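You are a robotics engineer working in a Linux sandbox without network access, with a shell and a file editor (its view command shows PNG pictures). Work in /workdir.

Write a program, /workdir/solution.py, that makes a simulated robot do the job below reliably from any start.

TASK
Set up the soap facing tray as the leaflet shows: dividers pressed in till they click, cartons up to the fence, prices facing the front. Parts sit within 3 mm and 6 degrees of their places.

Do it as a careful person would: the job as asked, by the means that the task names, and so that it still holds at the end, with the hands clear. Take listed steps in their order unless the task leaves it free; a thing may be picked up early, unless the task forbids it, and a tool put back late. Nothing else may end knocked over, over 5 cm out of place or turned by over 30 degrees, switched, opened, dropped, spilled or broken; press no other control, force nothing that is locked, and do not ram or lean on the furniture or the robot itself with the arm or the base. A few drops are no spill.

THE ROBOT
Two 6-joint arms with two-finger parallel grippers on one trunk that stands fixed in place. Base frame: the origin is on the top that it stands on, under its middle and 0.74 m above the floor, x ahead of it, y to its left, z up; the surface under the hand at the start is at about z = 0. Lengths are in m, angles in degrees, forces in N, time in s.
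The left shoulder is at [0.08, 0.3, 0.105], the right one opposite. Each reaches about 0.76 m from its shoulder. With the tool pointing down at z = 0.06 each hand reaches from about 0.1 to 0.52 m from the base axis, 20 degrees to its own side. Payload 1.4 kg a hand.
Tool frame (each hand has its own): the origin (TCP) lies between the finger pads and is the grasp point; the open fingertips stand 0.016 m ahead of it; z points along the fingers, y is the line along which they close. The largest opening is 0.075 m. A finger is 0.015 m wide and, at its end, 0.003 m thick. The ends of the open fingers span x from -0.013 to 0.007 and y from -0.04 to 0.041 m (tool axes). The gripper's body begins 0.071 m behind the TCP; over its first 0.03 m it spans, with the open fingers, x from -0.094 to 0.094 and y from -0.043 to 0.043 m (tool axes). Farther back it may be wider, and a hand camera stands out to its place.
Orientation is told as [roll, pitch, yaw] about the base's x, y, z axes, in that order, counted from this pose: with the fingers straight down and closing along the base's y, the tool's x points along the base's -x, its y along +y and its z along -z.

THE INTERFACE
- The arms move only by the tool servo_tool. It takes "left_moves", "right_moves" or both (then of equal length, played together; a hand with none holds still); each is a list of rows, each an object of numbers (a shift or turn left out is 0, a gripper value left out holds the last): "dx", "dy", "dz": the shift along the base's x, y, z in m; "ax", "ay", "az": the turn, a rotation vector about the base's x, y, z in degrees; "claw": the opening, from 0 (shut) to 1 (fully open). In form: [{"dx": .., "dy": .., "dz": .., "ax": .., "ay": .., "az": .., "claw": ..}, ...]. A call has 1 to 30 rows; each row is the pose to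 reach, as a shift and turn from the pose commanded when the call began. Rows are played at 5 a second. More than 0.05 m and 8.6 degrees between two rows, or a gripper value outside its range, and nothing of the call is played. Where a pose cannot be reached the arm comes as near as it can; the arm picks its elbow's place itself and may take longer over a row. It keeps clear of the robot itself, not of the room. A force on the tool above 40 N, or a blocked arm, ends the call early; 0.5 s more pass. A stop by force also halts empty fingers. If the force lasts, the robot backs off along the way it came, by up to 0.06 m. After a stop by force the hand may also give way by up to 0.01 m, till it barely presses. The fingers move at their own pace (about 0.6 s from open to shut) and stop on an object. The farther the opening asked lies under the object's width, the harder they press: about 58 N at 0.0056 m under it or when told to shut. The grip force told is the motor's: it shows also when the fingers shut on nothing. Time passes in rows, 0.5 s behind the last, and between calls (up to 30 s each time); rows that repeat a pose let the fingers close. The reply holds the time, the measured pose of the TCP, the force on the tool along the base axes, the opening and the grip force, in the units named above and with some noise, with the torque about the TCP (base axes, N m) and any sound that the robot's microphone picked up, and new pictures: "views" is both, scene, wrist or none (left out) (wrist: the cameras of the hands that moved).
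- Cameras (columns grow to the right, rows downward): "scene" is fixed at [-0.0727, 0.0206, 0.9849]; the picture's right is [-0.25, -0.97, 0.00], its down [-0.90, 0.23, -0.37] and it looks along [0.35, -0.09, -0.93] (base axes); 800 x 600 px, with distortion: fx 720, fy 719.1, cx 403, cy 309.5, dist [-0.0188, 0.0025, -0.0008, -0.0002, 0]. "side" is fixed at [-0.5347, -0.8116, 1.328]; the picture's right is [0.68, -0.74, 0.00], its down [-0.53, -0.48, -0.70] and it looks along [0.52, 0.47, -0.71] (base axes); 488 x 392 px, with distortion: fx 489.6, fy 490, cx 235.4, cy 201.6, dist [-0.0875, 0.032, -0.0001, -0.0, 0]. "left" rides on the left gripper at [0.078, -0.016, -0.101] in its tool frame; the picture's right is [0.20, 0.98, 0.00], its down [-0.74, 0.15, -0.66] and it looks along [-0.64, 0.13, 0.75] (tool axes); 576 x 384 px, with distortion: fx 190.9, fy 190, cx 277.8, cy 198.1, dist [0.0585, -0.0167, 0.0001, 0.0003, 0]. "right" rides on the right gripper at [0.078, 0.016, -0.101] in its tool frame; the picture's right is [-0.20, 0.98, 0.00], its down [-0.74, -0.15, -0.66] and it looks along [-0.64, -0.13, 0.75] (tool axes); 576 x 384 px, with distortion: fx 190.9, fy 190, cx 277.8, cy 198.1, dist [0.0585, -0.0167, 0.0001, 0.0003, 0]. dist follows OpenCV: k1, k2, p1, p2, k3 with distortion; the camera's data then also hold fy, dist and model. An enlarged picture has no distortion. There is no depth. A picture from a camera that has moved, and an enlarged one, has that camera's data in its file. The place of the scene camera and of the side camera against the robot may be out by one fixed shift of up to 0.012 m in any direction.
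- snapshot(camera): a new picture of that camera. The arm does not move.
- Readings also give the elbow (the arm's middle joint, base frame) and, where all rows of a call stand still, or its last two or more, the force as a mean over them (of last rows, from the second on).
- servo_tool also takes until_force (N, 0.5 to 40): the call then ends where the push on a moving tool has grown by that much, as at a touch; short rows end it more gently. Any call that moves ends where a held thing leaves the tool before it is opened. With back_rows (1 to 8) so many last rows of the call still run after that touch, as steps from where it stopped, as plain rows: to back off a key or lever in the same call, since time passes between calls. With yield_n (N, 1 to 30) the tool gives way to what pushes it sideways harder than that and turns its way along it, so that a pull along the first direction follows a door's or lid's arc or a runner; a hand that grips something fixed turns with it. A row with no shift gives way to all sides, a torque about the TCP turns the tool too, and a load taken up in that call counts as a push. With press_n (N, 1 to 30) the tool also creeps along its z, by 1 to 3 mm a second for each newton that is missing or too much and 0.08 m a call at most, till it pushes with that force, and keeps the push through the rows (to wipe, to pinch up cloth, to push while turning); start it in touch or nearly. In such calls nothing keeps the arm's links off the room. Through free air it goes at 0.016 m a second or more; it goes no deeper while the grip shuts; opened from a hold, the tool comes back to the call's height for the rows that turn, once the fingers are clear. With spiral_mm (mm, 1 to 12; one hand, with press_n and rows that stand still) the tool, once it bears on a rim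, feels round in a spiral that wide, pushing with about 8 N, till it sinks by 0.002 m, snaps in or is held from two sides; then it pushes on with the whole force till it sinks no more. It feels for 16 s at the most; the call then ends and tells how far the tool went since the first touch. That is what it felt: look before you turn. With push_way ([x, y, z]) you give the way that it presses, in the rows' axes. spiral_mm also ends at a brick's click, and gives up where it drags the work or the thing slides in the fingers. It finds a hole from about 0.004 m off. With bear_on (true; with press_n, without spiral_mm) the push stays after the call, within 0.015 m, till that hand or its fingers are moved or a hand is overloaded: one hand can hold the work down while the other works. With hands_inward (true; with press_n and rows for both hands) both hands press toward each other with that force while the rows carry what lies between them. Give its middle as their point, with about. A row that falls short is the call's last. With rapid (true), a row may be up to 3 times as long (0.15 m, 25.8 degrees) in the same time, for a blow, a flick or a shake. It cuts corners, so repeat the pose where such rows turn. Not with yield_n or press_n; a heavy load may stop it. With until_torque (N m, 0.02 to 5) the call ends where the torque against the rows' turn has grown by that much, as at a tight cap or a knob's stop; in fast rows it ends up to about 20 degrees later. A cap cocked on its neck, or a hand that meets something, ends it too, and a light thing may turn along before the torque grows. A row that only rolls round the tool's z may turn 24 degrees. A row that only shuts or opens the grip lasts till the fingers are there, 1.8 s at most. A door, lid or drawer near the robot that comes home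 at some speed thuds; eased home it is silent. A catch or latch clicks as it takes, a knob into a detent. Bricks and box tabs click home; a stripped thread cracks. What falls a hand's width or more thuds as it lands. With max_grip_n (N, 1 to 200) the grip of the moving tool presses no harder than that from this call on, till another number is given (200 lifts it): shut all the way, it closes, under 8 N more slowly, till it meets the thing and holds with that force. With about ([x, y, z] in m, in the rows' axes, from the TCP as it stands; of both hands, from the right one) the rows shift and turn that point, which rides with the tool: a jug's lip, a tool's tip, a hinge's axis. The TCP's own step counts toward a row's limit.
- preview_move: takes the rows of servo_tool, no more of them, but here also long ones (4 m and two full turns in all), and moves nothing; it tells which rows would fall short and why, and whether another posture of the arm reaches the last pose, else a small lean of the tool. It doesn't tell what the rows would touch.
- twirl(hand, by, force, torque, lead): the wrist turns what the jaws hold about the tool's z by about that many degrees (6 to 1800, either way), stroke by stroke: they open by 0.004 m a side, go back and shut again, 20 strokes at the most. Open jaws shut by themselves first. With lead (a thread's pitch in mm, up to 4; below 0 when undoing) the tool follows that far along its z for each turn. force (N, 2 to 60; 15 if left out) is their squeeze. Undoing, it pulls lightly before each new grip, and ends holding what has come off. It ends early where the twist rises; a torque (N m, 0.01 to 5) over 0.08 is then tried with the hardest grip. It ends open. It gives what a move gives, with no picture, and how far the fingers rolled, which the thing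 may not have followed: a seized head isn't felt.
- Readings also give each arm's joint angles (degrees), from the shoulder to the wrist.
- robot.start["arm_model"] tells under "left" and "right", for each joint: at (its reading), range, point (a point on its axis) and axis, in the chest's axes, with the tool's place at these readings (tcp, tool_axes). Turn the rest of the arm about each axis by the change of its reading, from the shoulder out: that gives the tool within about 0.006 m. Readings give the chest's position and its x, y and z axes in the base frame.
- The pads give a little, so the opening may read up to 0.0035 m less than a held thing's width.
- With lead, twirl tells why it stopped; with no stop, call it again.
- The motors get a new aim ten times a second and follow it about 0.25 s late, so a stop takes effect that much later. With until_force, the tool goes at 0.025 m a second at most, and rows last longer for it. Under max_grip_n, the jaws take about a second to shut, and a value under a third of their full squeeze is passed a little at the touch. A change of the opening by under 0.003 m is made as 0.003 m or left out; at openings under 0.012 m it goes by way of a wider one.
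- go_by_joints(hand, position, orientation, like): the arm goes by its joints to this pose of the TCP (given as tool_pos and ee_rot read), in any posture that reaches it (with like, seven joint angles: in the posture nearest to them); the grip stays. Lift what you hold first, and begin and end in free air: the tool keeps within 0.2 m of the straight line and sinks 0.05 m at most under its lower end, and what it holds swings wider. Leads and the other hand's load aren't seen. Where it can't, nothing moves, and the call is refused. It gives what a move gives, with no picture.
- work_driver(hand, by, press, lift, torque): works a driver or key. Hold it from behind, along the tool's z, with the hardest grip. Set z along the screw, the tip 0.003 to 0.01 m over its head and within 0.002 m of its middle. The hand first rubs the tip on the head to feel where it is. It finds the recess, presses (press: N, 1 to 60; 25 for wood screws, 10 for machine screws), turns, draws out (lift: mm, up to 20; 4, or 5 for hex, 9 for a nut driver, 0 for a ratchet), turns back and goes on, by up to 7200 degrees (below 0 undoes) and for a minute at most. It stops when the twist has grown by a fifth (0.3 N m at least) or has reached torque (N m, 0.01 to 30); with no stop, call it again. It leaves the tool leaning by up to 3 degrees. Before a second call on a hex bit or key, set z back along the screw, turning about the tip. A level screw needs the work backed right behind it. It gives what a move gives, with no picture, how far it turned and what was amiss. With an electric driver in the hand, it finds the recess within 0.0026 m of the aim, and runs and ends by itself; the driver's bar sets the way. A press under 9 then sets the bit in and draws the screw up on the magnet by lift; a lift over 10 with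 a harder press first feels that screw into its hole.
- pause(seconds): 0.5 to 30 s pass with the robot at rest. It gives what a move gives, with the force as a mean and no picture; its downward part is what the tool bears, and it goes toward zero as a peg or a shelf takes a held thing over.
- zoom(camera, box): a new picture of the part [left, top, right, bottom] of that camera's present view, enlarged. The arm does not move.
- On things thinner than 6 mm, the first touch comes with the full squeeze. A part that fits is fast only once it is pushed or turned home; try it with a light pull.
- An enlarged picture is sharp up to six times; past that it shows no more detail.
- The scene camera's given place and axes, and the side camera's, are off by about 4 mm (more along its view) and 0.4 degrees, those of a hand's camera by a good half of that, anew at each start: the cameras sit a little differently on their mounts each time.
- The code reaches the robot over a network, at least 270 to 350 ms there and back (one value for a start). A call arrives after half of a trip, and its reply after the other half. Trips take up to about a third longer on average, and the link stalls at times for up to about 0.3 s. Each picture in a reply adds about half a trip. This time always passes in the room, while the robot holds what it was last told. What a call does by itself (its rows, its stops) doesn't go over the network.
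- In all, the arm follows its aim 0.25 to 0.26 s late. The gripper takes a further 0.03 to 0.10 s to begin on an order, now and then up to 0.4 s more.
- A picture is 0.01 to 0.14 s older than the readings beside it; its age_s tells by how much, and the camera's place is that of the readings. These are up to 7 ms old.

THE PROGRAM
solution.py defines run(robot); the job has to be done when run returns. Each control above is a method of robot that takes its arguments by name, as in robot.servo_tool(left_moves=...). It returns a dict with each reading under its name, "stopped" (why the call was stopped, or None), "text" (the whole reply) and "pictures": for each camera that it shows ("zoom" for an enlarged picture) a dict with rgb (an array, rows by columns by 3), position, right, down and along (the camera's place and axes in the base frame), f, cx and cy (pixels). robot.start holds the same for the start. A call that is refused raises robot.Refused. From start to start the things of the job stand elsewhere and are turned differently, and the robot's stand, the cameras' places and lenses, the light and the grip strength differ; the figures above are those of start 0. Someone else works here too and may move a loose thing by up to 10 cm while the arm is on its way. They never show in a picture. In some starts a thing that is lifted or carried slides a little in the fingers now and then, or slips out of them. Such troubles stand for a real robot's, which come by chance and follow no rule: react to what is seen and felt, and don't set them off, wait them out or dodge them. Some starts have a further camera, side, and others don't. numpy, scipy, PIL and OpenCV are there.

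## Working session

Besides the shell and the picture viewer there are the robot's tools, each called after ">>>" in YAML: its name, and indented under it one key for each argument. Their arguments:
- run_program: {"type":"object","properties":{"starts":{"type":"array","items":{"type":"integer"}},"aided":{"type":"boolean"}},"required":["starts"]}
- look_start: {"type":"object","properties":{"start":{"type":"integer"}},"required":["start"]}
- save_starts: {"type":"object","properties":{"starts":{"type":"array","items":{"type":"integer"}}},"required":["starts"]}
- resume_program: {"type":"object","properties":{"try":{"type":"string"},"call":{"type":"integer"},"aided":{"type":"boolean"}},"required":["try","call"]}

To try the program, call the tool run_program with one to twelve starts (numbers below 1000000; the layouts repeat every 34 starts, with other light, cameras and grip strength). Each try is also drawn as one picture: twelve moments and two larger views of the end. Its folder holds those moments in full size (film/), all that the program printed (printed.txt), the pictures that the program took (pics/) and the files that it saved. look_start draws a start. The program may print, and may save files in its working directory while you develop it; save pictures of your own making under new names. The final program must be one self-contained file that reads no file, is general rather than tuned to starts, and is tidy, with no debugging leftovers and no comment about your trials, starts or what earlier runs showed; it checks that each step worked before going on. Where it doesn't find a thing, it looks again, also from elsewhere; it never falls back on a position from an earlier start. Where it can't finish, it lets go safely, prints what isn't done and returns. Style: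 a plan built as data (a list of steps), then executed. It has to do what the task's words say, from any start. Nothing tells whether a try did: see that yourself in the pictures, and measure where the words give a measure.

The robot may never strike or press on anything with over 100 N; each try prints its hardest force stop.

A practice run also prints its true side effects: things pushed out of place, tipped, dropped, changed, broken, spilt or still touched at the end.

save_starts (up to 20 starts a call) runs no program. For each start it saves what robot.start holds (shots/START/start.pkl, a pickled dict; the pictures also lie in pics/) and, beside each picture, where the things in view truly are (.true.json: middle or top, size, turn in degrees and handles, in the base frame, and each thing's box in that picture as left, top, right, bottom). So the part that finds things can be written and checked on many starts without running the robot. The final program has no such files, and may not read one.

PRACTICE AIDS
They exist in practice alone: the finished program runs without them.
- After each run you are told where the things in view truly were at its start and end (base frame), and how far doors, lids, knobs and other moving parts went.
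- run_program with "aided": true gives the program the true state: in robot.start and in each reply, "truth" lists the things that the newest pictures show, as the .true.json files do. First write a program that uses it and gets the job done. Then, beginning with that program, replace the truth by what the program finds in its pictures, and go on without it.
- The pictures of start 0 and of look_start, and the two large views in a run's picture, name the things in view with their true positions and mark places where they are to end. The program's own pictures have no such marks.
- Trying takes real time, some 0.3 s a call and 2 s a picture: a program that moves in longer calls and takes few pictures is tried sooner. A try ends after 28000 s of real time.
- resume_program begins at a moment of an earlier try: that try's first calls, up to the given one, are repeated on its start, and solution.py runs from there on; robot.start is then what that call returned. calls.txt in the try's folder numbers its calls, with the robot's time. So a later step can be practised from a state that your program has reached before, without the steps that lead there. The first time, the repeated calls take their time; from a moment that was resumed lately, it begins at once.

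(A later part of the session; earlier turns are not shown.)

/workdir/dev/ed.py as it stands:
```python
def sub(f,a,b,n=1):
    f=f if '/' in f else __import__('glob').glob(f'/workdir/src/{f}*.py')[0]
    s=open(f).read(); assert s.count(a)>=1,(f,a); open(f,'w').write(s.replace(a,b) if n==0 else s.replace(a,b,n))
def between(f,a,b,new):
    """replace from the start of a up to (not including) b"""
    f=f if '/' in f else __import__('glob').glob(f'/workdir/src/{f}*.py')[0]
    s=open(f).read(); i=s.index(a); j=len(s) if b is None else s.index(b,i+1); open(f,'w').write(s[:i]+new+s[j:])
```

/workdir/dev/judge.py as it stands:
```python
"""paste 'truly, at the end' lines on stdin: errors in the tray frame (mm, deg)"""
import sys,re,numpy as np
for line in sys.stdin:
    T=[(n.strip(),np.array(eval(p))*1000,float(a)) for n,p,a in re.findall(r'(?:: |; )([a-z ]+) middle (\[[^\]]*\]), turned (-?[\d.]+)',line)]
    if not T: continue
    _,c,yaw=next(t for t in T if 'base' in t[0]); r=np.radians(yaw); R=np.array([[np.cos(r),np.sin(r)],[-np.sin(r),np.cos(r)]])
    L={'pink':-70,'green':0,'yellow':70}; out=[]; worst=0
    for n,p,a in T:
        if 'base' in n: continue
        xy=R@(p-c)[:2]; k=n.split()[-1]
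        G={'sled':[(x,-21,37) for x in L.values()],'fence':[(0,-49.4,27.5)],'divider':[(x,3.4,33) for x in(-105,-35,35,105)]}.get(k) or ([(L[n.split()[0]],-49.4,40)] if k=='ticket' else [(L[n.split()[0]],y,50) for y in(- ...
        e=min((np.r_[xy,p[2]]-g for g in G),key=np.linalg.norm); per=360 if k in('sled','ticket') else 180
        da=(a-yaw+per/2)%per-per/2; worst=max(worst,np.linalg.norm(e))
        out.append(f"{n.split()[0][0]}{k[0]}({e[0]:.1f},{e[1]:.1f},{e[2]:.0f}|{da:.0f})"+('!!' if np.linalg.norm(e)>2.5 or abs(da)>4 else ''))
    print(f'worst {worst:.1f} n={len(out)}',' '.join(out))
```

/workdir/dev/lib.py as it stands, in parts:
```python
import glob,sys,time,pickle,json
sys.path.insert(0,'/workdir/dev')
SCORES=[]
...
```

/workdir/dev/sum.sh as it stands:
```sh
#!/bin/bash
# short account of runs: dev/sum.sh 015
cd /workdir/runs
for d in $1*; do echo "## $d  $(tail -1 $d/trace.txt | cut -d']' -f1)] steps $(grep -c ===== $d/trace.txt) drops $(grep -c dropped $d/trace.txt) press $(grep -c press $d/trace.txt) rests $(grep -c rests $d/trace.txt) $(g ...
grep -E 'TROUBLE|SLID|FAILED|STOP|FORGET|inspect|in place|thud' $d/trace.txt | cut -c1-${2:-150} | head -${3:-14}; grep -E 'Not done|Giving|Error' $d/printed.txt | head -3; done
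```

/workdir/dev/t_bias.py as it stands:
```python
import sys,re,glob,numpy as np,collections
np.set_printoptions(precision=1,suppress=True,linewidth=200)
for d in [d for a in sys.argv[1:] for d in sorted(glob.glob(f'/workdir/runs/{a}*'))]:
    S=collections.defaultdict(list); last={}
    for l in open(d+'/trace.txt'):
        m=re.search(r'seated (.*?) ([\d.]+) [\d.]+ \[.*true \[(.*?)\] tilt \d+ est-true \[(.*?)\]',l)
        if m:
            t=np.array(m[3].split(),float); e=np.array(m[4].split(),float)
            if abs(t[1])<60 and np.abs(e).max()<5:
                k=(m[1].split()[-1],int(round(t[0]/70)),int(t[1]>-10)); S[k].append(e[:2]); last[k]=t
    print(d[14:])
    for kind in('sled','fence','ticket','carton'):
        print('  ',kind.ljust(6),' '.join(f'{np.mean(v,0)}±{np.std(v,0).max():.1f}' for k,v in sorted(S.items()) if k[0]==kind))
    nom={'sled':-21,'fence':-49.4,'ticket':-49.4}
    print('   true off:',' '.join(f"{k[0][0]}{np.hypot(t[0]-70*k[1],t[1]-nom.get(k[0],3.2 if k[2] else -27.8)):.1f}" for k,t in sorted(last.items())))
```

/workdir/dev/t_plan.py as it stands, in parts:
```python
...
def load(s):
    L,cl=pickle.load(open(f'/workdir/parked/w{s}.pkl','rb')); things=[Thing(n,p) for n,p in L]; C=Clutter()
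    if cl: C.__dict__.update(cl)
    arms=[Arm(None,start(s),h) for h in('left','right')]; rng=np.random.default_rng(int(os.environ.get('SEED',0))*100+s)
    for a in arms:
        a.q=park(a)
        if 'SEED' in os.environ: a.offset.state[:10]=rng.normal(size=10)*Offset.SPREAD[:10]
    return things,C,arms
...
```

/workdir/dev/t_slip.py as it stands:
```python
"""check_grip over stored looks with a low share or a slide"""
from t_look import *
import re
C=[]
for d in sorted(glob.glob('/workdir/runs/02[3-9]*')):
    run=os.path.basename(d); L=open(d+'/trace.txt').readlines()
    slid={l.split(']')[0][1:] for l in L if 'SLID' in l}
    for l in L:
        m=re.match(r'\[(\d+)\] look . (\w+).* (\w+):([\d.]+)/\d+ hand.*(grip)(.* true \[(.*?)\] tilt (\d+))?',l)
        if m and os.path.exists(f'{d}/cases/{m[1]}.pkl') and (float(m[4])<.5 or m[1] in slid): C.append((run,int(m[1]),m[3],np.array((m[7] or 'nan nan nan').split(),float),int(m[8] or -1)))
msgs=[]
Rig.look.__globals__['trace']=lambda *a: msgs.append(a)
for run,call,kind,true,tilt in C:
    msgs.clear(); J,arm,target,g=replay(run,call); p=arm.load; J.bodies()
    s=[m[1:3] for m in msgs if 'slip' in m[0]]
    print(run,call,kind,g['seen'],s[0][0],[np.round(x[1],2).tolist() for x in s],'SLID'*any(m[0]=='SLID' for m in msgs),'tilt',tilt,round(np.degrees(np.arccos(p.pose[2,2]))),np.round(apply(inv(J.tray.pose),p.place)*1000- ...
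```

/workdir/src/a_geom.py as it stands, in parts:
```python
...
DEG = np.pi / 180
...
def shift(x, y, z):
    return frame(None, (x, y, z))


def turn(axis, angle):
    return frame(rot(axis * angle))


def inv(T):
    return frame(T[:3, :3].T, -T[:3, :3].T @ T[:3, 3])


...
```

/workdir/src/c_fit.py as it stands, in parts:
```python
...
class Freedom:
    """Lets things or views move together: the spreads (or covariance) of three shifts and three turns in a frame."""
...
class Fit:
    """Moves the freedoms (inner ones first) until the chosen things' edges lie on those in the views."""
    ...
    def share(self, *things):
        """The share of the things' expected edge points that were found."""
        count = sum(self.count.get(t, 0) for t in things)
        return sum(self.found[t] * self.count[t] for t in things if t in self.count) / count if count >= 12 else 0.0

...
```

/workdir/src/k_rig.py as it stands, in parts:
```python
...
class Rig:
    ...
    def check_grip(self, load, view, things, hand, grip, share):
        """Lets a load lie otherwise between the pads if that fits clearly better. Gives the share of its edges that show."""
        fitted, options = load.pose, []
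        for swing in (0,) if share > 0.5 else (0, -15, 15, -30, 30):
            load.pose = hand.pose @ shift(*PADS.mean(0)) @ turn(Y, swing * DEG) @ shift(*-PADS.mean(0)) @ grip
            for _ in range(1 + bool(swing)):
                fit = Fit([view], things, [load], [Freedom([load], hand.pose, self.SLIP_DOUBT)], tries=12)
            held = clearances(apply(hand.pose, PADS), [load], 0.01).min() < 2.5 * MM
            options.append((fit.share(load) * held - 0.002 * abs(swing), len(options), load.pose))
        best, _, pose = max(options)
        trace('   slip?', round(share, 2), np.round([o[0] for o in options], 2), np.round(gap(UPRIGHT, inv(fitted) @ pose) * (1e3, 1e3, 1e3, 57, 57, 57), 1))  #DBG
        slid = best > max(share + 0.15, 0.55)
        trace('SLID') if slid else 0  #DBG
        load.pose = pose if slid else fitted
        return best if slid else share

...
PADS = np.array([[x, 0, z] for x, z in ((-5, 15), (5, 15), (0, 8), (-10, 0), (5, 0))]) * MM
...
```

```bash
cd /workdir && export OMP_NUM_THREADS=1 && cat > /tmp/p.py <<'EOF'
import sys; sys.path.insert(0,'/workdir/dev')
from ed import *
between('k_','        fitted, options = load.pose, []','            held = clearances','''        fitted, pinch = load.pose, hand.pose @ shift(*PADS.mean(0))
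        swung = [pinch @ turn(Y, angle * DEG) @ inv(pinch) @ fitted for angle in (-15, 15, -30, 30) if share <= 0.5]
        options = []
        for k, load.pose in enumerate([hand.pose @ grip] + swung):
            for _ in range(1 + bool(k)):
                fit = Fit([view], things, [load], [Freedom([load], hand.pose, self.SLIP_DOUBT)], tries=12)
''')
sub('k_','options.append((fit.share(load) * held - 0.002 * abs(swing), len(options), load.pose))','options.append((fit.share(load) * held - 0.04 * bool(k), k, load.pose))')
sub('k_','''        for k, load.pose in enumerate([hand.pose @ grip] + swung):
''','''        for k, pose in enumerate([hand.pose @ grip] + swung):
            load.pose = pose
''')
EOF
python /tmp/p.py && ./build.sh && cd dev && python t_slip.py > /tmp/new2.txt; grep -E "SLID|False" /tmp/new2.txt | cut -c1-170; sed -n '/def check_grip/,/def must_see/p' ../src/k_rig.py
```

```text
023_start3 332 tic True 0.29 [[0.92, 0.88, 0.88, 0.48, 0.88]] SLID tilt 42 42 [-0.5  1.3 -1.6] [ -0.   3.   3. -21.   0.  -0.]
024_start13 495 tic True 0.4 [[0.54, 0.51, 0.64, 0.35, 0.62]] SLID tilt 69 74 [-5.2  1.4  0.9] [-0.  3. -8. 27. -1. -0.]
024_start13 507 tic True 0.46 [[0.62, 0.71, 0.59, 0.7, 0.45]] SLID tilt 50 50 [ 2.6  1.3 -0.2] [-3. -0.  6. -1.  1. -0.]
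024_start13 513 tic True 0.54 [[0.86]] SLID tilt 1 0 [ 1.5 -0.2 -1.1] [-1.  0.  5. -2.  2. -0.]
024_start13 517 tic True 0.63 [[0.84]] SLID tilt 0 0 [ 0.8 -0.1 -0.5] [-0.  0.  5. -2.  1. -0.]
024_start21 570 car True 0.51 [[0.93]] SLID tilt 0 1 [-1.   2.2 -1.2] [ 0. -2.  3.  3.  0.  0.]
024_start21 727 car True 0.43 [[0.86, 0.86, 0.82, 0.76, 0.48]] SLID tilt 1 0 [-0.8  0.5 -0.7] [-0. -2.  6.  4.  0.  0.]
025_start13 466 tic True 0.43 [[0.43, 0.5, 0.64, 0.46, 0.65]] SLID tilt -1 74 [nan nan nan] [-0.  3. -7. 27. -0.  0.]
025_start13 477 tic True 0.45 [[0.0, 0.48, 0.72, 0.48, 0.75]] SLID tilt -1 71 [nan nan nan] [-0.  3. -7. 28. -0.  0.]
025_start13 488 tic False 0.36 [[0.0, 0.29, 0.43, 0.34, 0.44]]  tilt 71 68 [-31.7   2.5   3.8] [  1. -10. -29.  19.  -0.   0.]
025_start13 489 tic True 0.39 [[0.0, 0.45, 0.54, 0.4, 0.59]] SLID tilt 71 77 [-7.4 -1.7  1.5] [ -0.   3. -10.  32.  -0.  -0.]
025_start13 494 tic False 0.36 [[0.0, 0.4, 0.43, 0.35, 0.46]]  tilt 71 68 [-32.1   2.8   4.3] [  1. -10. -29.  19.  -0.   0.]
025_start13 495 tic False 0.38 [[0.0, 0.44, 0.51, 0.37, 0.46]]  tilt 71 68 [-32.1   2.8   4.2] [  1. -10. -29.  19.  -0.   0.]
025_start13 500 tic False 0.38 [[0.0, 0.32, 0.45, 0.33, 0.21]]  tilt 71 68 [-32.2   2.5   4. ] [  1. -10. -29.  19.  -0.   0.]
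025_start13 510 tic True 0.42 [[0.37, 0.49, 0.65, 0.31, 0.65]] SLID tilt 72 76 [-5.9  1.3  0.8] [-0.  3. -8. 27. -0. -0.]
025_start13 520 tic True 0.34 [[0.71, 0.72, 0.48, 0.73, 0.27]] SLID tilt 57 58 [-3.3 -1.5  3.4] [ 6.  1.  5.  1. 11.  0.]
025_start13 523 tic True 0.34 [[0.65, 0.54, 0.38, 0.62, 0.26]] SLID tilt 8 4 [ 1.  -1.2  2.7] [3. 1. 8. 1. 4. 0.]
025_start13 526 tic True 0.37 [[0.77, 0.65, 0.38, 0.66, 0.35]] SLID tilt 5 2 [-1.2 -0.4  3.5] [4. 1. 7. 1. 2. 0.]
025_start13 529 tic True 0.46 [[0.75, 0.62, 0.37, 0.61, 0.37]] SLID tilt 3 1 [-1.9 -1.4  4. ] [5. 1. 7. 1. 3. 0.]
025_start13 540 tic True 0.4 [[0.77, 0.69, 0.36, 0.56, 0.37]] SLID tilt 3 1 [-2.3 -0.6  3.4] [4. 1. 8. 2. 0. 0.]
025_start13 544 tic True 0.4 [[0.74, 0.66, 0.32, 0.43, 0.41]] SLID tilt 3 1 [-2.  -0.6  2.5] [ 3.  0.  9.  2. -0.  0.]
025_start13 551 tic True 0.39 [[0.73, 0.7, 0.19, 0.6, 0.46]] SLID tilt 2 0 [-0.4 -0.3  1.5] [3. 0. 9. 2. 1. 0.]
025_start13 561 tic True 0.37 [[0.79, 0.61, 0.29, 0.46, 0.45]] SLID tilt 2 0 [-0.2  0.   1.1] [ 2. -0. 10.  2.  0.  0.]
025_start13 563 tic True 0.43 [[0.78, 0.67, 0.31, 0.52, 0.42]] SLID tilt 2 1 [-0.6 -0.6  0.9] [ 2. -0. 10.  2.  0.  0.]
025_start13 571 tic True 0.41 [[0.84, 0.75, 0.52, 0.57, 0.44]] SLID tilt 2 1 [ 0.1 -0.2  0.9] [ 2. -0. 10.  2.  1.  0.]
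    def check_grip(self, load, view, things, hand, grip, share):
        """Lets a load lie otherwise between the pads if that fits clearly better. Gives the share of its edges that show."""
        fitted, pinch = load.pose, hand.pose @ shift(*PADS.mean(0))
        swung = [pinch @ turn(Y, angle * DEG) @ inv(pinch) @ fitted for angle in (-15, 15, -30, 30) if share <= 0.5]
        options = []
        for k, pose in enumerate([hand.pose @ grip] + swung):
            load.pose = pose
            for _ in range(1 + bool(k)):
                fit = Fit([view], things, [load], [Freedom([load], hand.pose, self.SLIP_DOUBT)], tries=12)
            held = clearances(apply(hand.pose, PADS), [load], 0.01).min() < 2.5 * MM
            options.append((fit.share(load) * held - 0.04 * bool(k), k, load.pose))
        best, _, pose = max(options)
        trace('   slip?', round(share, 2), np.round([o[0] for o in options], 2), np.round(gap(UPRIGHT, inv(fitted) @ pose) * (1e3, 1e3, 1e3, 57, 57, 57), 1))  #DBG
        slid = best > max(share + 0.15, 0.55)
        trace('SLID') if slid else 0  #DBG
        load.pose = pose if slid else fitted
        return best if slid else share

    def must_see(self, arm, target=None, doubt=None):
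```

```bash
cd /workdir && awk -F'[][]' '($2>=311 && $2<=362) || ($2>=395 && $2<=427)' runs/025_start13/trace.txt | grep -v "   trim\|seated" | cut -c1-230; grep -h "dropped" runs/025_start24/trace.txt | cut -c1-100
```

```text
[313] look l OK tra:0.83/571 sta:0.84/208 div:0.93/41 div:0.96/70 fen:0.86/153 hand [ 1.9  0.9 -0.9  0.4 -0.6  0.1] part [-0.5  0.7 -0.   0.  -0.1 -0.3]  true [-34.3 118.6  23. ] tilt 0 est-true [-0.2 -0.1 -0.5]
[315] look l OK tra:0.82/334 sta:0.72/162 fen:0.79/114 hand [ 0.6 -0.4  0.9  0.1 -0.3 -0. ] part [ 0.5 -0.3 -0.  -0.  -0.6  0.3]  true [-34.3 118.6  23. ] tilt 0 est-true [ 0.1  0.4 -0.5]
[319] at grasp [ 0.6  1.  -0.   3.9  2.4 -0.7]
[320] closed 0.003 0.004
[325]    slip? 0.89 0.89 [-1.6  0.2 -0.7  0.1  0.8  0.2]
[325] look l OK sle:0.93/247 div:0.99/104 sle:0.93/129 div:0.88/180 tra:0.73/694 fen:0.89/79 hand [ 1.8  0.8 -0.8  0.3 -0.1  0. ] grip [-0.6  0.1 -0.4  0.1  0.6 -0.1]  true [ -1.5 -51.  115. ] tilt 0 est-true [ 0.7  0.1 -1.2]
[327] descent (0, 0.024) [-0.7  0.5 -1.7  4.   1.2  3. ] [0.2 0.7 1.6]
[328]    slip? 0.86 0.89 [ 0.  -0.2 -0.   0.   0.1 -0.1]
[328] look l OK sle:0.90/140 div:0.84/68 div:0.91/170 sle:0.93/75 tra:0.79/577 fen:0.86/74 hand [ 1.1  0.1  0.2 -0.  -0.1  0. ] grip [-0.3  0.1 -0.7  0.   0.6 -0.3]  true [ -1.5 -49.   51. ] tilt 0 est-true [ 0.3 -0.3 -0.5]
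[329] along 0.95 0.77 [ 0.7  0.4  0.  -0.   0.1  0.8] 0.25 [-0.2  0.1 -0.  -0.  -0.   1.9]
[334] dropped 0 0.45 [ -0.2  -2.9  13.3 -12.1   9.1  -7.4] [-0.8  2.   2.1]
[336] down [ -0.6  -4.1   4.3 -11.1  25.1  -6.9] [-4.8  3.   3. ]
[336] TROUBLE the fence sticks in its guides
[341] ===== ('fence', (0, -49.4, 27.5)) 2 722
[341] route 1.5 fence [0.331 0.441 0.234] [('left', [[0.0, 1.0, 0.0], [0.51, 0.0, -0.86], [-0.07, -0.0, 0.01]])] last  
[343]    slip? 0.94 0.95 [-0.5 -0.2  1.6 -0.  -0.6 -0.1]
[343] look l OK sle:0.93/246 div:1.00/98 div:0.93/174 sle:0.91/123 tra:0.74/693 fen:0.94/79 hand [ 0.6  0.  -0.5  0.2  0.   0.1] grip [ 1.   0.3 -0.2 -0.1 -1.2 -0.5]  true [ -2.5 -49.  116. ] tilt 3 est-true [ 0.5  0.3 -3. ]
[345] descent (0, 0.024) [ 0.1 -0.   0.4  0.9  2.6 -1.1] [-0.6  0.3  1.5]
[346]    slip? 0.85 0.95 [-1.5  0.2 -1.1 -0.2  1.5  0.3]
[346] look l OK sle:0.92/163 div:0.99/85 div:0.91/166 sle:0.94/86 tra:0.79/580 fen:0.85/74 hand [ 1.  -0.2 -0.1 -0.  -0.1 -0.1] grip [ 1.1  0.1 -0.1  0.  -0.9 -0.4]  true [  0.5 -49.   55. ] tilt 2 est-true [-0.4 -0.2 -3.4]
[347] along 0.93 0.77 [ 1.4  1.   0.1 -0.  -1.7  5.1] 0.25 [-0.2  0.1 -0.  -0.  -0.   1.3]
[350]    slip? 0.84 0.97 [-2.3  0.4 -0.6 -0.1  1.   0.5]
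[350] look l OK sle:0.88/168 div:0.99/85 div:0.92/167 sle:0.94/88 tra:0.77/583 fen:0.84/75 hand [-0.2 -0.6 -0.5  0.1  0.1 -0.1] grip [ 1.4  0.1 -0.3  0.3 -0.3 -0.2]  true [  0.5 -49.   54. ] tilt 2 est-true [ 0.7 -0.6 -4.6]
[351] along 0.92 0.76 [ 0.8  1.7  0.1 -0.  -2.2 12.8] 0.26 [-0.2  0.1 -0.  -0.  -0.   1.2]
[355] dropped 1 0.47 [-0.3  0.3  9.5 16.1 32.7 -3.6] [-1.   0.3  1.3]
[357] down [ 0.  -0.4  0.9 -3.5 -3.3  1. ] [-1.8  1.5  2.6]
[361] RESULT fence False [0. 0. 0. 0. 0. 0.]
[395]    slip? 0.68 0.72 [-1.3  0.2 -0.8  0.2  0.   0.1]
[395] look r OK sle:0.93/163 div:0.83/123 div:0.92/76 sle:0.87/134 tra:0.81/497 tic:0.68/76 hand [ 1.8 -2.  -3.9 -0.7  0.1 -0.3] grip [-0.9  0.   0.5 -0.   0.5  0. ]  true [-69.5 -47.8 116. ] tilt 1 est-true [0.7 0.3 0.8]
[397] descent (0, 0.0223) [-0.3  0.5  0.1 -0.  -2.8  0.8] [5.2 3.8 0.6]
[398]    slip? 0.68 0.69 [-0.6  0.1 -0.6 -0.1 -0.5  0.1]
[398] look r OK sle:0.92/161 div:0.77/145 div:0.91/70 sle:0.90/262 tra:0.83/456 tic:0.68/67 hand [ 0.1 -1.7 -0.8 -0.1  0.  -0. ] grip [-0.7  0.1  0.3  0.2  0.5  0. ]  true [-70.5 -48.8  61. ] tilt 1 est-true [ 0.9 -0.8  0.9]
[400]    slip? 0.7 0.7 [-0.4  0.1 -0.3  0.1 -0.3  0. ]
[400] look r OK sle:0.94/161 div:0.80/146 div:0.93/71 sle:0.90/265 tra:0.83/457 tic:0.70/67 hand [ 0.2 -1.  -0.2 -0.  -0.  -0. ] grip [-0.7  0.   0.3  0.2  0.5  0. ]  true [-70.5 -48.8  61. ] tilt 1 est-true [ 1.1 -0.6  0.9]
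[402] dropped 0 0.48 [  0.3  -0.6  10.9 -25.5  11.1  -0.5] [-2.8 -2.8  0.4]
[405] pushed [ -0.2  -0.1  11.7 -23.8  11.   -0.4] [-2.  -2.4 -1. ]
[407]    slip? 0.67 0.71 [-0.3  0.1 -0.3  0.1 -0.4 -0. ]
[407] look r OK sle:0.91/160 div:0.79/148 div:0.95/68 sle:0.93/270 tra:0.83/475 tic:0.67/67 hand [ 0.  -0.8 -0.9 -0.1 -0.   0. ] grip [-0.7 -0.1  0.2  0.1  0.6  0.1]  true [-71.5 -48.8  56. ] tilt 1 est-true [ 1.1 -0.5  0.5]
[410]    slip? 0.65 0.69 [-1.   0.2 -0.7  0.  -0.1 -0. ]
[410] look r OK sle:0.94/163 div:0.79/147 div:0.92/73 sle:0.90/248 tra:0.83/447 tic:0.65/67 hand [ 0.1 -0.6  0.1 -0.1 -0.1  0.1] grip [-0.7 -0.   0.3  0.1  0.6 -0. ]  true [-72.5 -48.8  61. ] tilt 1 est-true [1.1 0.1 1.4]
[419] dropped 1 0.45 [  0.8   2.4  15.7 -24.2  10.3  -0.3] [-4.5 -4.7  1.5]
[422] pushed [  2.4   2.5  18.  -18.8  11.6  -3.1] [2.4 1.8 0.7]
[424]    slip? 0.66 0.69 [-1.2  0.2 -0.8  0.1 -0.1  0. ]
[424] look r OK sle:0.92/170 div:0.92/73 div:0.82/146 sle:0.90/223 tra:0.82/441 tic:0.66/67 hand [-0.2 -0.8 -0.7 -0.2  0.   0.1] grip [-0.7  0.   0.3  0.2  0.6  0. ]  true [-74.5 -46.8  61. ] tilt 1 est-true [ 0.4 -0.1  1.3]
[427]    slip? 0.62 0.66 [-0.6  0.1 -0.5  0.2 -0.3 -0. ]
[427] look r OK sle:0.93/157 div:0.78/147 div:0.94/71 sle:0.90/250 tra:0.81/437 tic:0.62/67 hand [-0.4 -0.8  0.4 -0.  -0.   0.1] grip [-0.7  0.   0.3  0.1  0.6  0. ]  true [-71.5 -48.8  61. ] tilt 2 est-true [ 1.1 -0.1  1.3]
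[60] dropped 0 0.19 [-0.   0.4  7.3 22.2 19.6  2.7] [-2.4  5.2  0.3]
[99] dropped 0 1.39 [ 0.9 -1.  14.2  0.3  7.9  1.4] [-0.4  0.4  1.4]
[143] dropped 0 0.17 [ 0.4 -0.4  8.5 18.8 25.7  3. ] [-0.1 -0.4  0.8]
[176] dropped 0 0.21 [ 0.7 -0.2  8.6 14.3 34.  -1. ] [-2.7  2.1 -0.1]
[211] dropped 0 0.26 [-0.5 -0.1  0.6  5.6 12.  -1.6] [-2.1  4.1  1.3]
[252] dropped 0 0.46 [-0.1 -1.   1.  -4.   2.7 -2.8] [-0.8  0.9  1.2]
[279] dropped 0 0.35 [-0.6  0.4  0.6 16.  21.3  3.3] [-4.3  4.1 -0.8]
[315] dropped 0 0.58 [-1.   0.4  9.9 23.5 21.6 -2.5] [-0.9  1.1 -0.2]
[371] dropped 0 0.13 [ -0.    0.3  13.4 -10.5   5.7   1. ] [-3.1 -3.3 -0.1]
[381] dropped 1 0.47 [ -0.3   0.1   9.6 -12.4  20.7   4.6] [-2.2 -3.3  0.4]
[431] dropped 0 0.4 [-0.4 -0.4 10.4 19.6 18.  -3.1] [-0.8  0.7  0.4]
[479] dropped 0 0.27 [ 0.4  1.8  9.8  3.4 10.9  4.9] [-4.5  5.4  0.2]
[515] dropped 0 0.59 [ -0.2   0.7   0.1 -14.4   9.6  -1.7] [ 0.8 -0.5  0.5]
[550] dropped 0 0.63 [-0.5  1.2 -0.5 -7.7 16.9  3.5] [-1.1 -1.5  1.1]
[583] dropped 0 0.21 [-0.6  0.1 -0.6  1.5  8.6 -1.1] [-3.6 -3.6  0.3]
[608] dropped 0 0.57 [-1.3  0.4 -0.7 -7.9 -6.2 -1.3] [1.  2.2 2.1]
[642] dropped 0 0.59 [ 0.9 -0.9 -0.1 -4.8  9.7 -2.1] [-2.3 -3.1 -0.7]
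[674] dropped 0 0.57 [-1.   0.3 -2.  -2.8 -2.5  1.6] [-0.4  1.4  2. ]
[705] dropped 0 0.28 [-0.3 -0.6 -1.3  6.5 -2.3 -3.9] [-2.3 -2.2 -0.2]
[736] dropped 0 0.55 [  0.3   0.7  -0.9 -16.9  29.7  -2. ] [-2.2 -3.1  0.7]
```

>>> run_program:
  starts: [6,30]
  aided: true

```text
start 6: the program ran to its end; ended at 1576 s after 820 calls; force stops 0; side effects: none; picture: runs/026_start6/film.png
truly, at the start (base frame, m): facing tray base middle [0.383, 0.107, 0.016], turned -88.0 degrees; pull sled middle [0.468, 0.466, 0.027], turned -86.0 degrees; pull sled middle [0.449, 0.394, 0.027], turned -98.0 degrees; pull sled middle [0.382, 0.304, 0.027], turned -107.0 degrees; front fence middle [0.494, 0.098, 0.023], turned -90.0 degrees; pink price ticket middle [0.222, 0.097, 0.011], turned 57.0 degrees; pink soap carton middle [0.188, -0.015, 0.036], turned -103.0 degrees; pink soap carton middle [0.471, -0.108, 0.036], turned -73.0 degrees; green price ticket middle [0.545, -0.11, 0.005], turned 11.0 degrees; green soap carton middle [0.362, -0.177, 0.036], turned -90.0 degrees; green soap carton middle [0.345, -0.106, 0.036], turned 57.0 degrees; yellow price ticket middle [0.194, 0.2, 0.005], turned -35.0 degrees; yellow soap carton middle [0.404, -0.257, 0.036], turned -120.0 degrees; yellow soap carton middle [0.455, -0.187, 0.036], turned -8.0 degrees; lane divider middle [0.25, 0.426, 0.033], turned -122.0 degrees; lane divider middle [0.229, 0.392, 0.033], turned -122.0 degrees
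truly, at the end (base frame, m): facing tray base middle [0.383, 0.107, 0.016], turned -88.0 degrees; pull sled middle [0.36, 0.176, 0.037], turned -89.0 degrees; pull sled middle [0.362, 0.106, 0.037], turned -89.0 degrees; pull sled middle [0.364, 0.037, 0.037], turned -89.0 degrees; front fence middle [0.334, 0.105, 0.028], turned -88.0 degrees; pink price ticket middle [0.332, 0.175, 0.04], turned -89.0 degrees; pink soap carton middle [0.352, 0.176, 0.05], turned -89.0 degrees; pink soap carton middle [0.385, 0.176, 0.05], turned 91.0 degrees; green price ticket middle [0.333, 0.107, 0.04], turned -89.0 degrees; green soap carton middle [0.386, 0.106, 0.05], turned 92.0 degrees; green soap carton middle [0.355, 0.106, 0.05], turned 91.0 degrees; yellow price ticket middle [0.335, 0.034, 0.04], turned -88.0 degrees; yellow soap carton middle [0.357, 0.038, 0.05], turned -89.0 degrees; yellow soap carton middle [0.387, 0.036, 0.05], turned -89.0 degrees; lane divider middle [0.389, 0.002, 0.033], turned -88.0 degrees; lane divider middle [0.387, 0.072, 0.033], turned -88.0 degrees
At the pink ticket: the pink ticket lies another way than it seemed to.
At the pink carton: something keeps the right fingers from the pink carton.
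At the green carton: the right camera does not show the green carton and the tray as expected.
At the green carton: the right camera does not show the green carton and the tray as expected.

start 30: the program ran to its end; ended at 1910 s after 1016 calls; force stops 0; side effects: none; picture: runs/026_start30/film.png
truly, at the start (base frame, m): facing tray base middle [0.389, 0.098, 0.016], turned -87.0 degrees; pull sled middle [0.473, 0.437, 0.027], turned -93.0 degrees; pull sled middle [0.46, 0.348, 0.027], turned -89.0 degrees; pull sled middle [0.469, 0.269, 0.027], turned -87.0 degrees; front fence middle [0.507, 0.09, 0.023], turned -89.0 degrees; pink price ticket middle [0.262, -0.153, 0.005], turned -5.0 degrees; pink soap carton middle [0.287, -0.099, 0.036], turned 33.0 degrees; pink soap carton middle [0.586, -0.083, 0.036], turned -64.0 degrees; green price ticket middle [0.319, -0.224, 0.005], turned 110.0 degrees; green soap carton middle [0.386, -0.242, 0.036], turned -69.0 degrees; green soap carton middle [0.397, -0.11, 0.036], turned -98.0 degrees; yellow price ticket middle [0.19, 0.246, 0.005], turned -125.0 degrees; yellow soap carton middle [0.182, -0.163, 0.036], turned -76.0 degrees; yellow soap carton middle [0.457, -0.158, 0.036], turned -113.0 degrees; lane divider middle [0.294, 0.397, 0.033], turned -81.0 degrees; lane divider middle [0.301, 0.358, 0.033], turned -81.0 degrees
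truly, at the end (base frame, m): facing tray base middle [0.389, 0.098, 0.016], turned -87.0 degrees; pull sled middle [0.367, 0.097, 0.037], turned -87.0 degrees; pull sled middle [0.363, 0.167, 0.037], turned -87.0 degrees; pull sled middle [0.372, 0.027, 0.037], turned -87.0 degrees; front fence middle [0.339, 0.095, 0.028], turned -87.0 degrees; pink price ticket middle [0.335, 0.164, 0.04], turned -87.0 degrees; pink soap carton middle [0.356, 0.166, 0.05], turned 93.0 degrees; pink soap carton middle [0.388, 0.167, 0.05], turned 93.0 degrees; green price ticket middle [0.339, 0.096, 0.04], turned -87.0 degrees; green soap carton middle [0.391, 0.098, 0.05], turned -86.0 degrees; green soap carton middle [0.36, 0.095, 0.05], turned -86.0 degrees; yellow price ticket middle [0.343, 0.025, 0.04], turned -87.0 degrees; yellow soap carton middle [0.397, 0.029, 0.05], turned -85.0 degrees; yellow soap carton middle [0.364, 0.027, 0.05], turned -86.0 degrees; lane divider middle [0.385, 0.203, 0.033], turned -86.0 degrees; lane divider middle [0.398, -0.007, 0.033], turned -86.0 degrees
At the sled: the left camera does not show the sled as expected.
```

```bash
cd /workdir && export OMP_NUM_THREADS=1 && python dev/judge.py <<'EOF'
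truly, at the end (base frame, m): facing tray base middle [0.383, 0.107, 0.016], turned -88.0 degrees; pull sled middle [0.36, 0.176, 0.037], turned -89.0 degrees; pull sled middle [0.362, 0.106, 0.037], turned -89.0 degrees; pull sled middle [0.364, 0.037, 0.037], turned -89.0 degrees; front fence middle [0.334, 0.105, 0.028], turned -88.0 degrees; pink price ticket middle [0.332, 0.175, 0.04], turned -89.0 degrees; pink soap carton middle [0.352, 0.176, 0.05], turned -89.0 degrees; pink soap carton middle [0.385, 0.176, 0.05], turned 91.0 degrees; green price ticket middle [0.333, 0.107, 0.04], turned -89.0 degrees; green soap carton middle [0.386, 0.106, 0.05], turned 92.0 degrees; green soap carton middle [0.355, 0.106, 0.05], turned 91.0 degrees; yellow price ticket middle [0.335, 0.034, 0.04], turned -88.0 degrees; yellow soap carton middle [0.357, 0.038, 0.05], turned -89.0 degrees; yellow soap carton middle [0.387, 0.036, 0.05], turned -89.0 degrees; lane divider middle [0.389, 0.002, 0.033], turned -88.0 degrees; lane divider middle [0.387, 0.072, 0.033], turned -88.0 degrees
truly, at the end (base frame, m): facing tray base middle [0.389, 0.098, 0.016], turned -87.0 degrees; pull sled middle [0.367, 0.097, 0.037], turned -87.0 degrees; pull sled middle [0.363, 0.167, 0.037], turned -87.0 degrees; pull sled middle [0.372, 0.027, 0.037], turned -87.0 degrees; front fence middle [0.339, 0.095, 0.028], turned -87.0 degrees; pink price ticket middle [0.335, 0.164, 0.04], turned -87.0 degrees; pink soap carton middle [0.356, 0.166, 0.05], turned 93.0 degrees; pink soap carton middle [0.388, 0.167, 0.05], turned 93.0 degrees; green price ticket middle [0.339, 0.096, 0.04], turned -87.0 degrees; green soap carton middle [0.391, 0.098, 0.05], turned -86.0 degrees; green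 soap carton middle [0.36, 0.095, 0.05], turned -86.0 degrees; yellow price ticket middle [0.343, 0.025, 0.04], turned -87.0 degrees; yellow soap carton middle [0.397, 0.029, 0.05], turned -85.0 degrees; yellow soap carton middle [0.364, 0.027, 0.05], turned -86.0 degrees; lane divider middle [0.385, 0.203, 0.033], turned -86.0 degrees; lane divider middle [0.398, -0.007, 0.033], turned -86.0 degrees
EOF
dev/sum.sh 026 200 130; python dev/t_bias.py 026 | tail -40
```

```text
worst 2.0 n=15 ps(0.2,0.4,0|-1) ps(0.3,-0.0,0|-1) ps(-0.7,-0.4,0|-1) ff(0.3,0.4,0|0) pt(0.3,0.8,0|-1) pc(-0.0,-0.8,0|-1) pc(1.1,1.2,0|-1) gt(-1.7,-0.6,0|-1) gc(1.1,-0.2,0|0) gc(0.0,-0.2,0|-1) yt(1.3,-1.1,0|0) yc(-1.9,-0.6,0|-1) yc(1.1,-1.7,0|-1) ld(0.1,-1.1,0|0) ld(0.1,-0.6,0|0)
worst 2.0 n=15 ps(-0.2,-1.0,0|0) ps(-0.3,-1.4,0|0) ps(0.0,0.3,0|0) ff(0.4,-0.7,0|0) pt(1.3,-1.1,0|0) pc(0.4,-1.6,0|0) pc(1.0,-0.6,0|0) gt(-0.6,-0.6,0|0) gc(0.1,-1.2,0|1) gc(1.5,-1.3,0|1) yt(0.5,-0.4,0|0) yc(-0.7,1.2,0|2) yc(-0.4,-0.9,0|1) ld(-0.1,-1.9,0|1) ld(0.3,0.1,0|1)
## 026_start30  [1016] steps 29 drops 31 press 4 rests 0 2034s
[172] look l FAILED sle:0.96/139 sle:0.97/258 sle:0.06/193 hand [-1.3  0.9  0.7  0.1  0.   0. ] part [ 4.9  0.1  0.1  0.  -0.  -0.4] 
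[173] look l FAILED sle:0.98/130 sle:0.94/192 sle:0.05/164 hand [-1.1  1.   1.4  0.  -0.   0.1] part [ 5.8  0.2  0.1  0.  -0.1 -0.2] 
[173] TROUBLE the left camera does not show the sled as expected
[176]    inspect sled 0.0 0.42 [  1.2  -0.7 -15.9] 
[176]    inspect sled 0.05 0.42 [-10.3   4.7 -32.3]  true [-274.8   77.9   27. ] tilt 0 est-true [23.5 -1.9 -0. ]
[176] FORGET sled
[416] route 0.5 green ticket [0.338 0.102 0.04 ] [('left', [[0.0, 1.0, 0.0], [0.17, 0.0, -0.98], [-0.0, 0.0, 0.02]])] last in place 
[528] route 0.5 pink carton [0.354 0.171 0.05 ] [('left', [[1.0, 0.0, 0.0], [0.0, -0.17, -0.98], [0.0, 0.0, 0.03]])] last in place 
[627] route 0.7 yellow carton [0.362 0.032 0.05 ] [('right', [[0.0, 1.0, 0.0], [0.34, 0.0, -0.94], [-0.0, 0.0, 0.03]])] last in place 
[657] route 0.6 yellow carton [0.365 0.028 0.05 ] [('right', [[1.0, 0.0, 0.0], [0.0, -0.34, -0.94], [0.0, 0.0, 0.03]])] last in place 
[757] route 0.6 pink carton [0.387 0.172 0.05 ] [('left', [[-1.0, -0.0, -0.0], [0.0, 0.17, -0.98], [0.0, -0.0, 0.03]])] last in place 
[795] SLID
[798] SLID
[807] SLID
[812] SLID
[827] route 1.2 green carton [0.39  0.104 0.05 ] [('left', [[1.0, 0.0, 0.0], [0.0, -0.34, -0.94], [0.0, 0.0, 0.03]])] last in place 
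[856] route 0.9 green carton [0.393 0.103 0.05 ] [('left', [[1.0, 0.0, 0.0], [0.0, -0.34, -0.94], [0.0, 0.0, 0.03]])] last in place 
[912] route 1.3 yellow carton [0.362 0.032 0.05 ] [('right', [[1.0, 0.0, 0.0], [0.0, -0.34, -0.94], [0.0, 0.0, 0.03]])] last in place 
[950] route 0.8 yellow carton [0.394 0.033 0.05 ] [('right', [[1.0, 0.0, 0.0], [0.0, -0.34, -0.94], [0.0, 0.0, 0.03]])] last in place 
[993] route 0.7 yellow carton [0.395 0.031 0.05 ] [('right', [[1.0, 0.0, 0.0], [0.0, -0.34, -0.94], [0.0, 0.0, 0.03]])] last in place 
## 026_start6  [820] steps 25 drops 19 press 8 rests 0 1656s
[294] TROUBLE the pink ticket lies another way than it seemed to
[408] route 0.4 green ticket [0.336 0.112 0.04 ] [('left', [[0.0, 1.0, 0.0], [0.17, 0.0, -0.98], [-0.0, 0.0, 0.02]])] last in place 
[458] SLID
[596] route 0.7 yellow carton [0.359 0.041 0.05 ] [('left', [[-0.0, -1.0, -0.0], [-0.34, 0.0, -0.94], [0.0, 0.0, 0.03]])] last in place 
[638] TROUBLE something keeps the right fingers from the pink carton
[712] look r FAILED sle:0.89/61 div:0.85/29 sle:0.90/64 div:0.97/19 tra:0.00/8 car:0.94/137 hand [-0.6  1.2 -1.8 -0.1  0.2  0.2] grip [-0.3 -0.1 -0.8 -0.  -0.4  0.1]  true [ -0.8  10.  144. ] tilt 1 e
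[719] look r FAILED car:0.76/71 sle:0.00/3 div:0.30/21 div:0.89/26 tra:0.00/11 car:0.00/5 hand [ 1.9  0.  -1.2 -0.  -0.1 -0.2] grip [ 1.   0.   0.6 -0.1 -0.2  0.1]  true [ 1.2 10.  55. ] tilt 1 est-tr
[720] look r FAILED car:0.76/72 sle:0.00/3 div:0.21/21 div:0.97/26 tra:0.00/11 car:0.00/5 hand [ 1.6  0.2 -1.5 -0.1 -0.1 -0.1] grip [ 1.   0.   0.6 -0.1 -0.2  0.1]  true [ 1.2 10.  55. ] tilt 1 est-tr
[720] TROUBLE the right camera does not show the green carton and the tray as expected
[724]    inspect tray 0.8 0.2 [ 0.  0. -0.] 
[726] look r FAILED div:0.96/18 sle:0.85/64 div:0.97/22 sta:0.89/234 tra:0.00/0 car:0.95/137 hand [ 0.9  0.1 -1.3 -0.1  0.1 -0. ] grip [-0.3 -0.  -0.8 -0.  -0.4  0.1]  true [  0.3  12.  148. ] tilt 1 
[732] SLID
[732] look r FAILED car:0.73/71 sle:0.00/0 div:0.32/20 div:0.85/26 tra:0.00/8 car:0.00/11 hand [ 1.   0.5 -0.8 -0.1 -0.  -0. ] grip [ 0.1 -0.1 -0.2  0.  -0.  -0. ]  true [ 1.3 12.  59. ] tilt 0 est-tr
[733] SLID
[733] look r FAILED car:0.71/70 sle:0.00/0 div:0.21/21 div:0.94/26 tra:0.00/8 car:0.00/10 hand [ 0.9  0.5 -0.8 -0.1 -0.1 -0. ] grip [-0.4  0.3 -0.1  0.1  0.  -0. ]  true [ 1.3 11.  59. ] tilt 0 est-tr
[733] TROUBLE the right camera does not show the green carton and the tray as expected
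[737]    inspect tray 0.8 0.2 [ 0.  0. -0.] 
026_start30
   sled   [ 0.1 -0.1]±0.1 [0.5 0.3]±0.1 [0.2 0.7]±0.1
   fence  [0.1 0.3]±0.4
   ticket [ 0.4 -0.3]±0.1 [0.2 0.4]±0.3 [0.2 0.3]±0.2
   carton [-0.1  0.2]±0.1 [-0.2  0.2]±0.1 [-0.1  0.1]±0.3 [-0.3  0.3]±0.3 [0.7 0.1]±0.4 [0.2 0.4]±0.3
   true off: c1.0 c1.1 c1.8 c1.2 c1.7 c0.8 f0.7 s0.9 s1.0 s0.4 t0.9 t1.3 t1.0
026_start6
   sled   [-1.  -0.3]±0.1 [-0.9  0.3]±0.1 [0.1 0. ]±0.1
   fence  [-0.4  0. ]±0.4
   ticket [-0.7 -0.9]±0.3 [-0.3 -0.1]±0.1 [-0.7 -0.5]±0.2
   carton [-0.2  0.3]±0.0 [-0.4 -0.4]±0.1 [-0.2 -0.5]±0.0 [-0.8 -0.2]±0.1 [-0.  -0.3]±0.1 [-0.5  0.6]±0.0
   true off: c1.5 c1.2 c0.4 c1.1 c1.7 c1.4 f0.9 s0.6 s0.5 s0.6 t0.8 t1.3 t1.8
```

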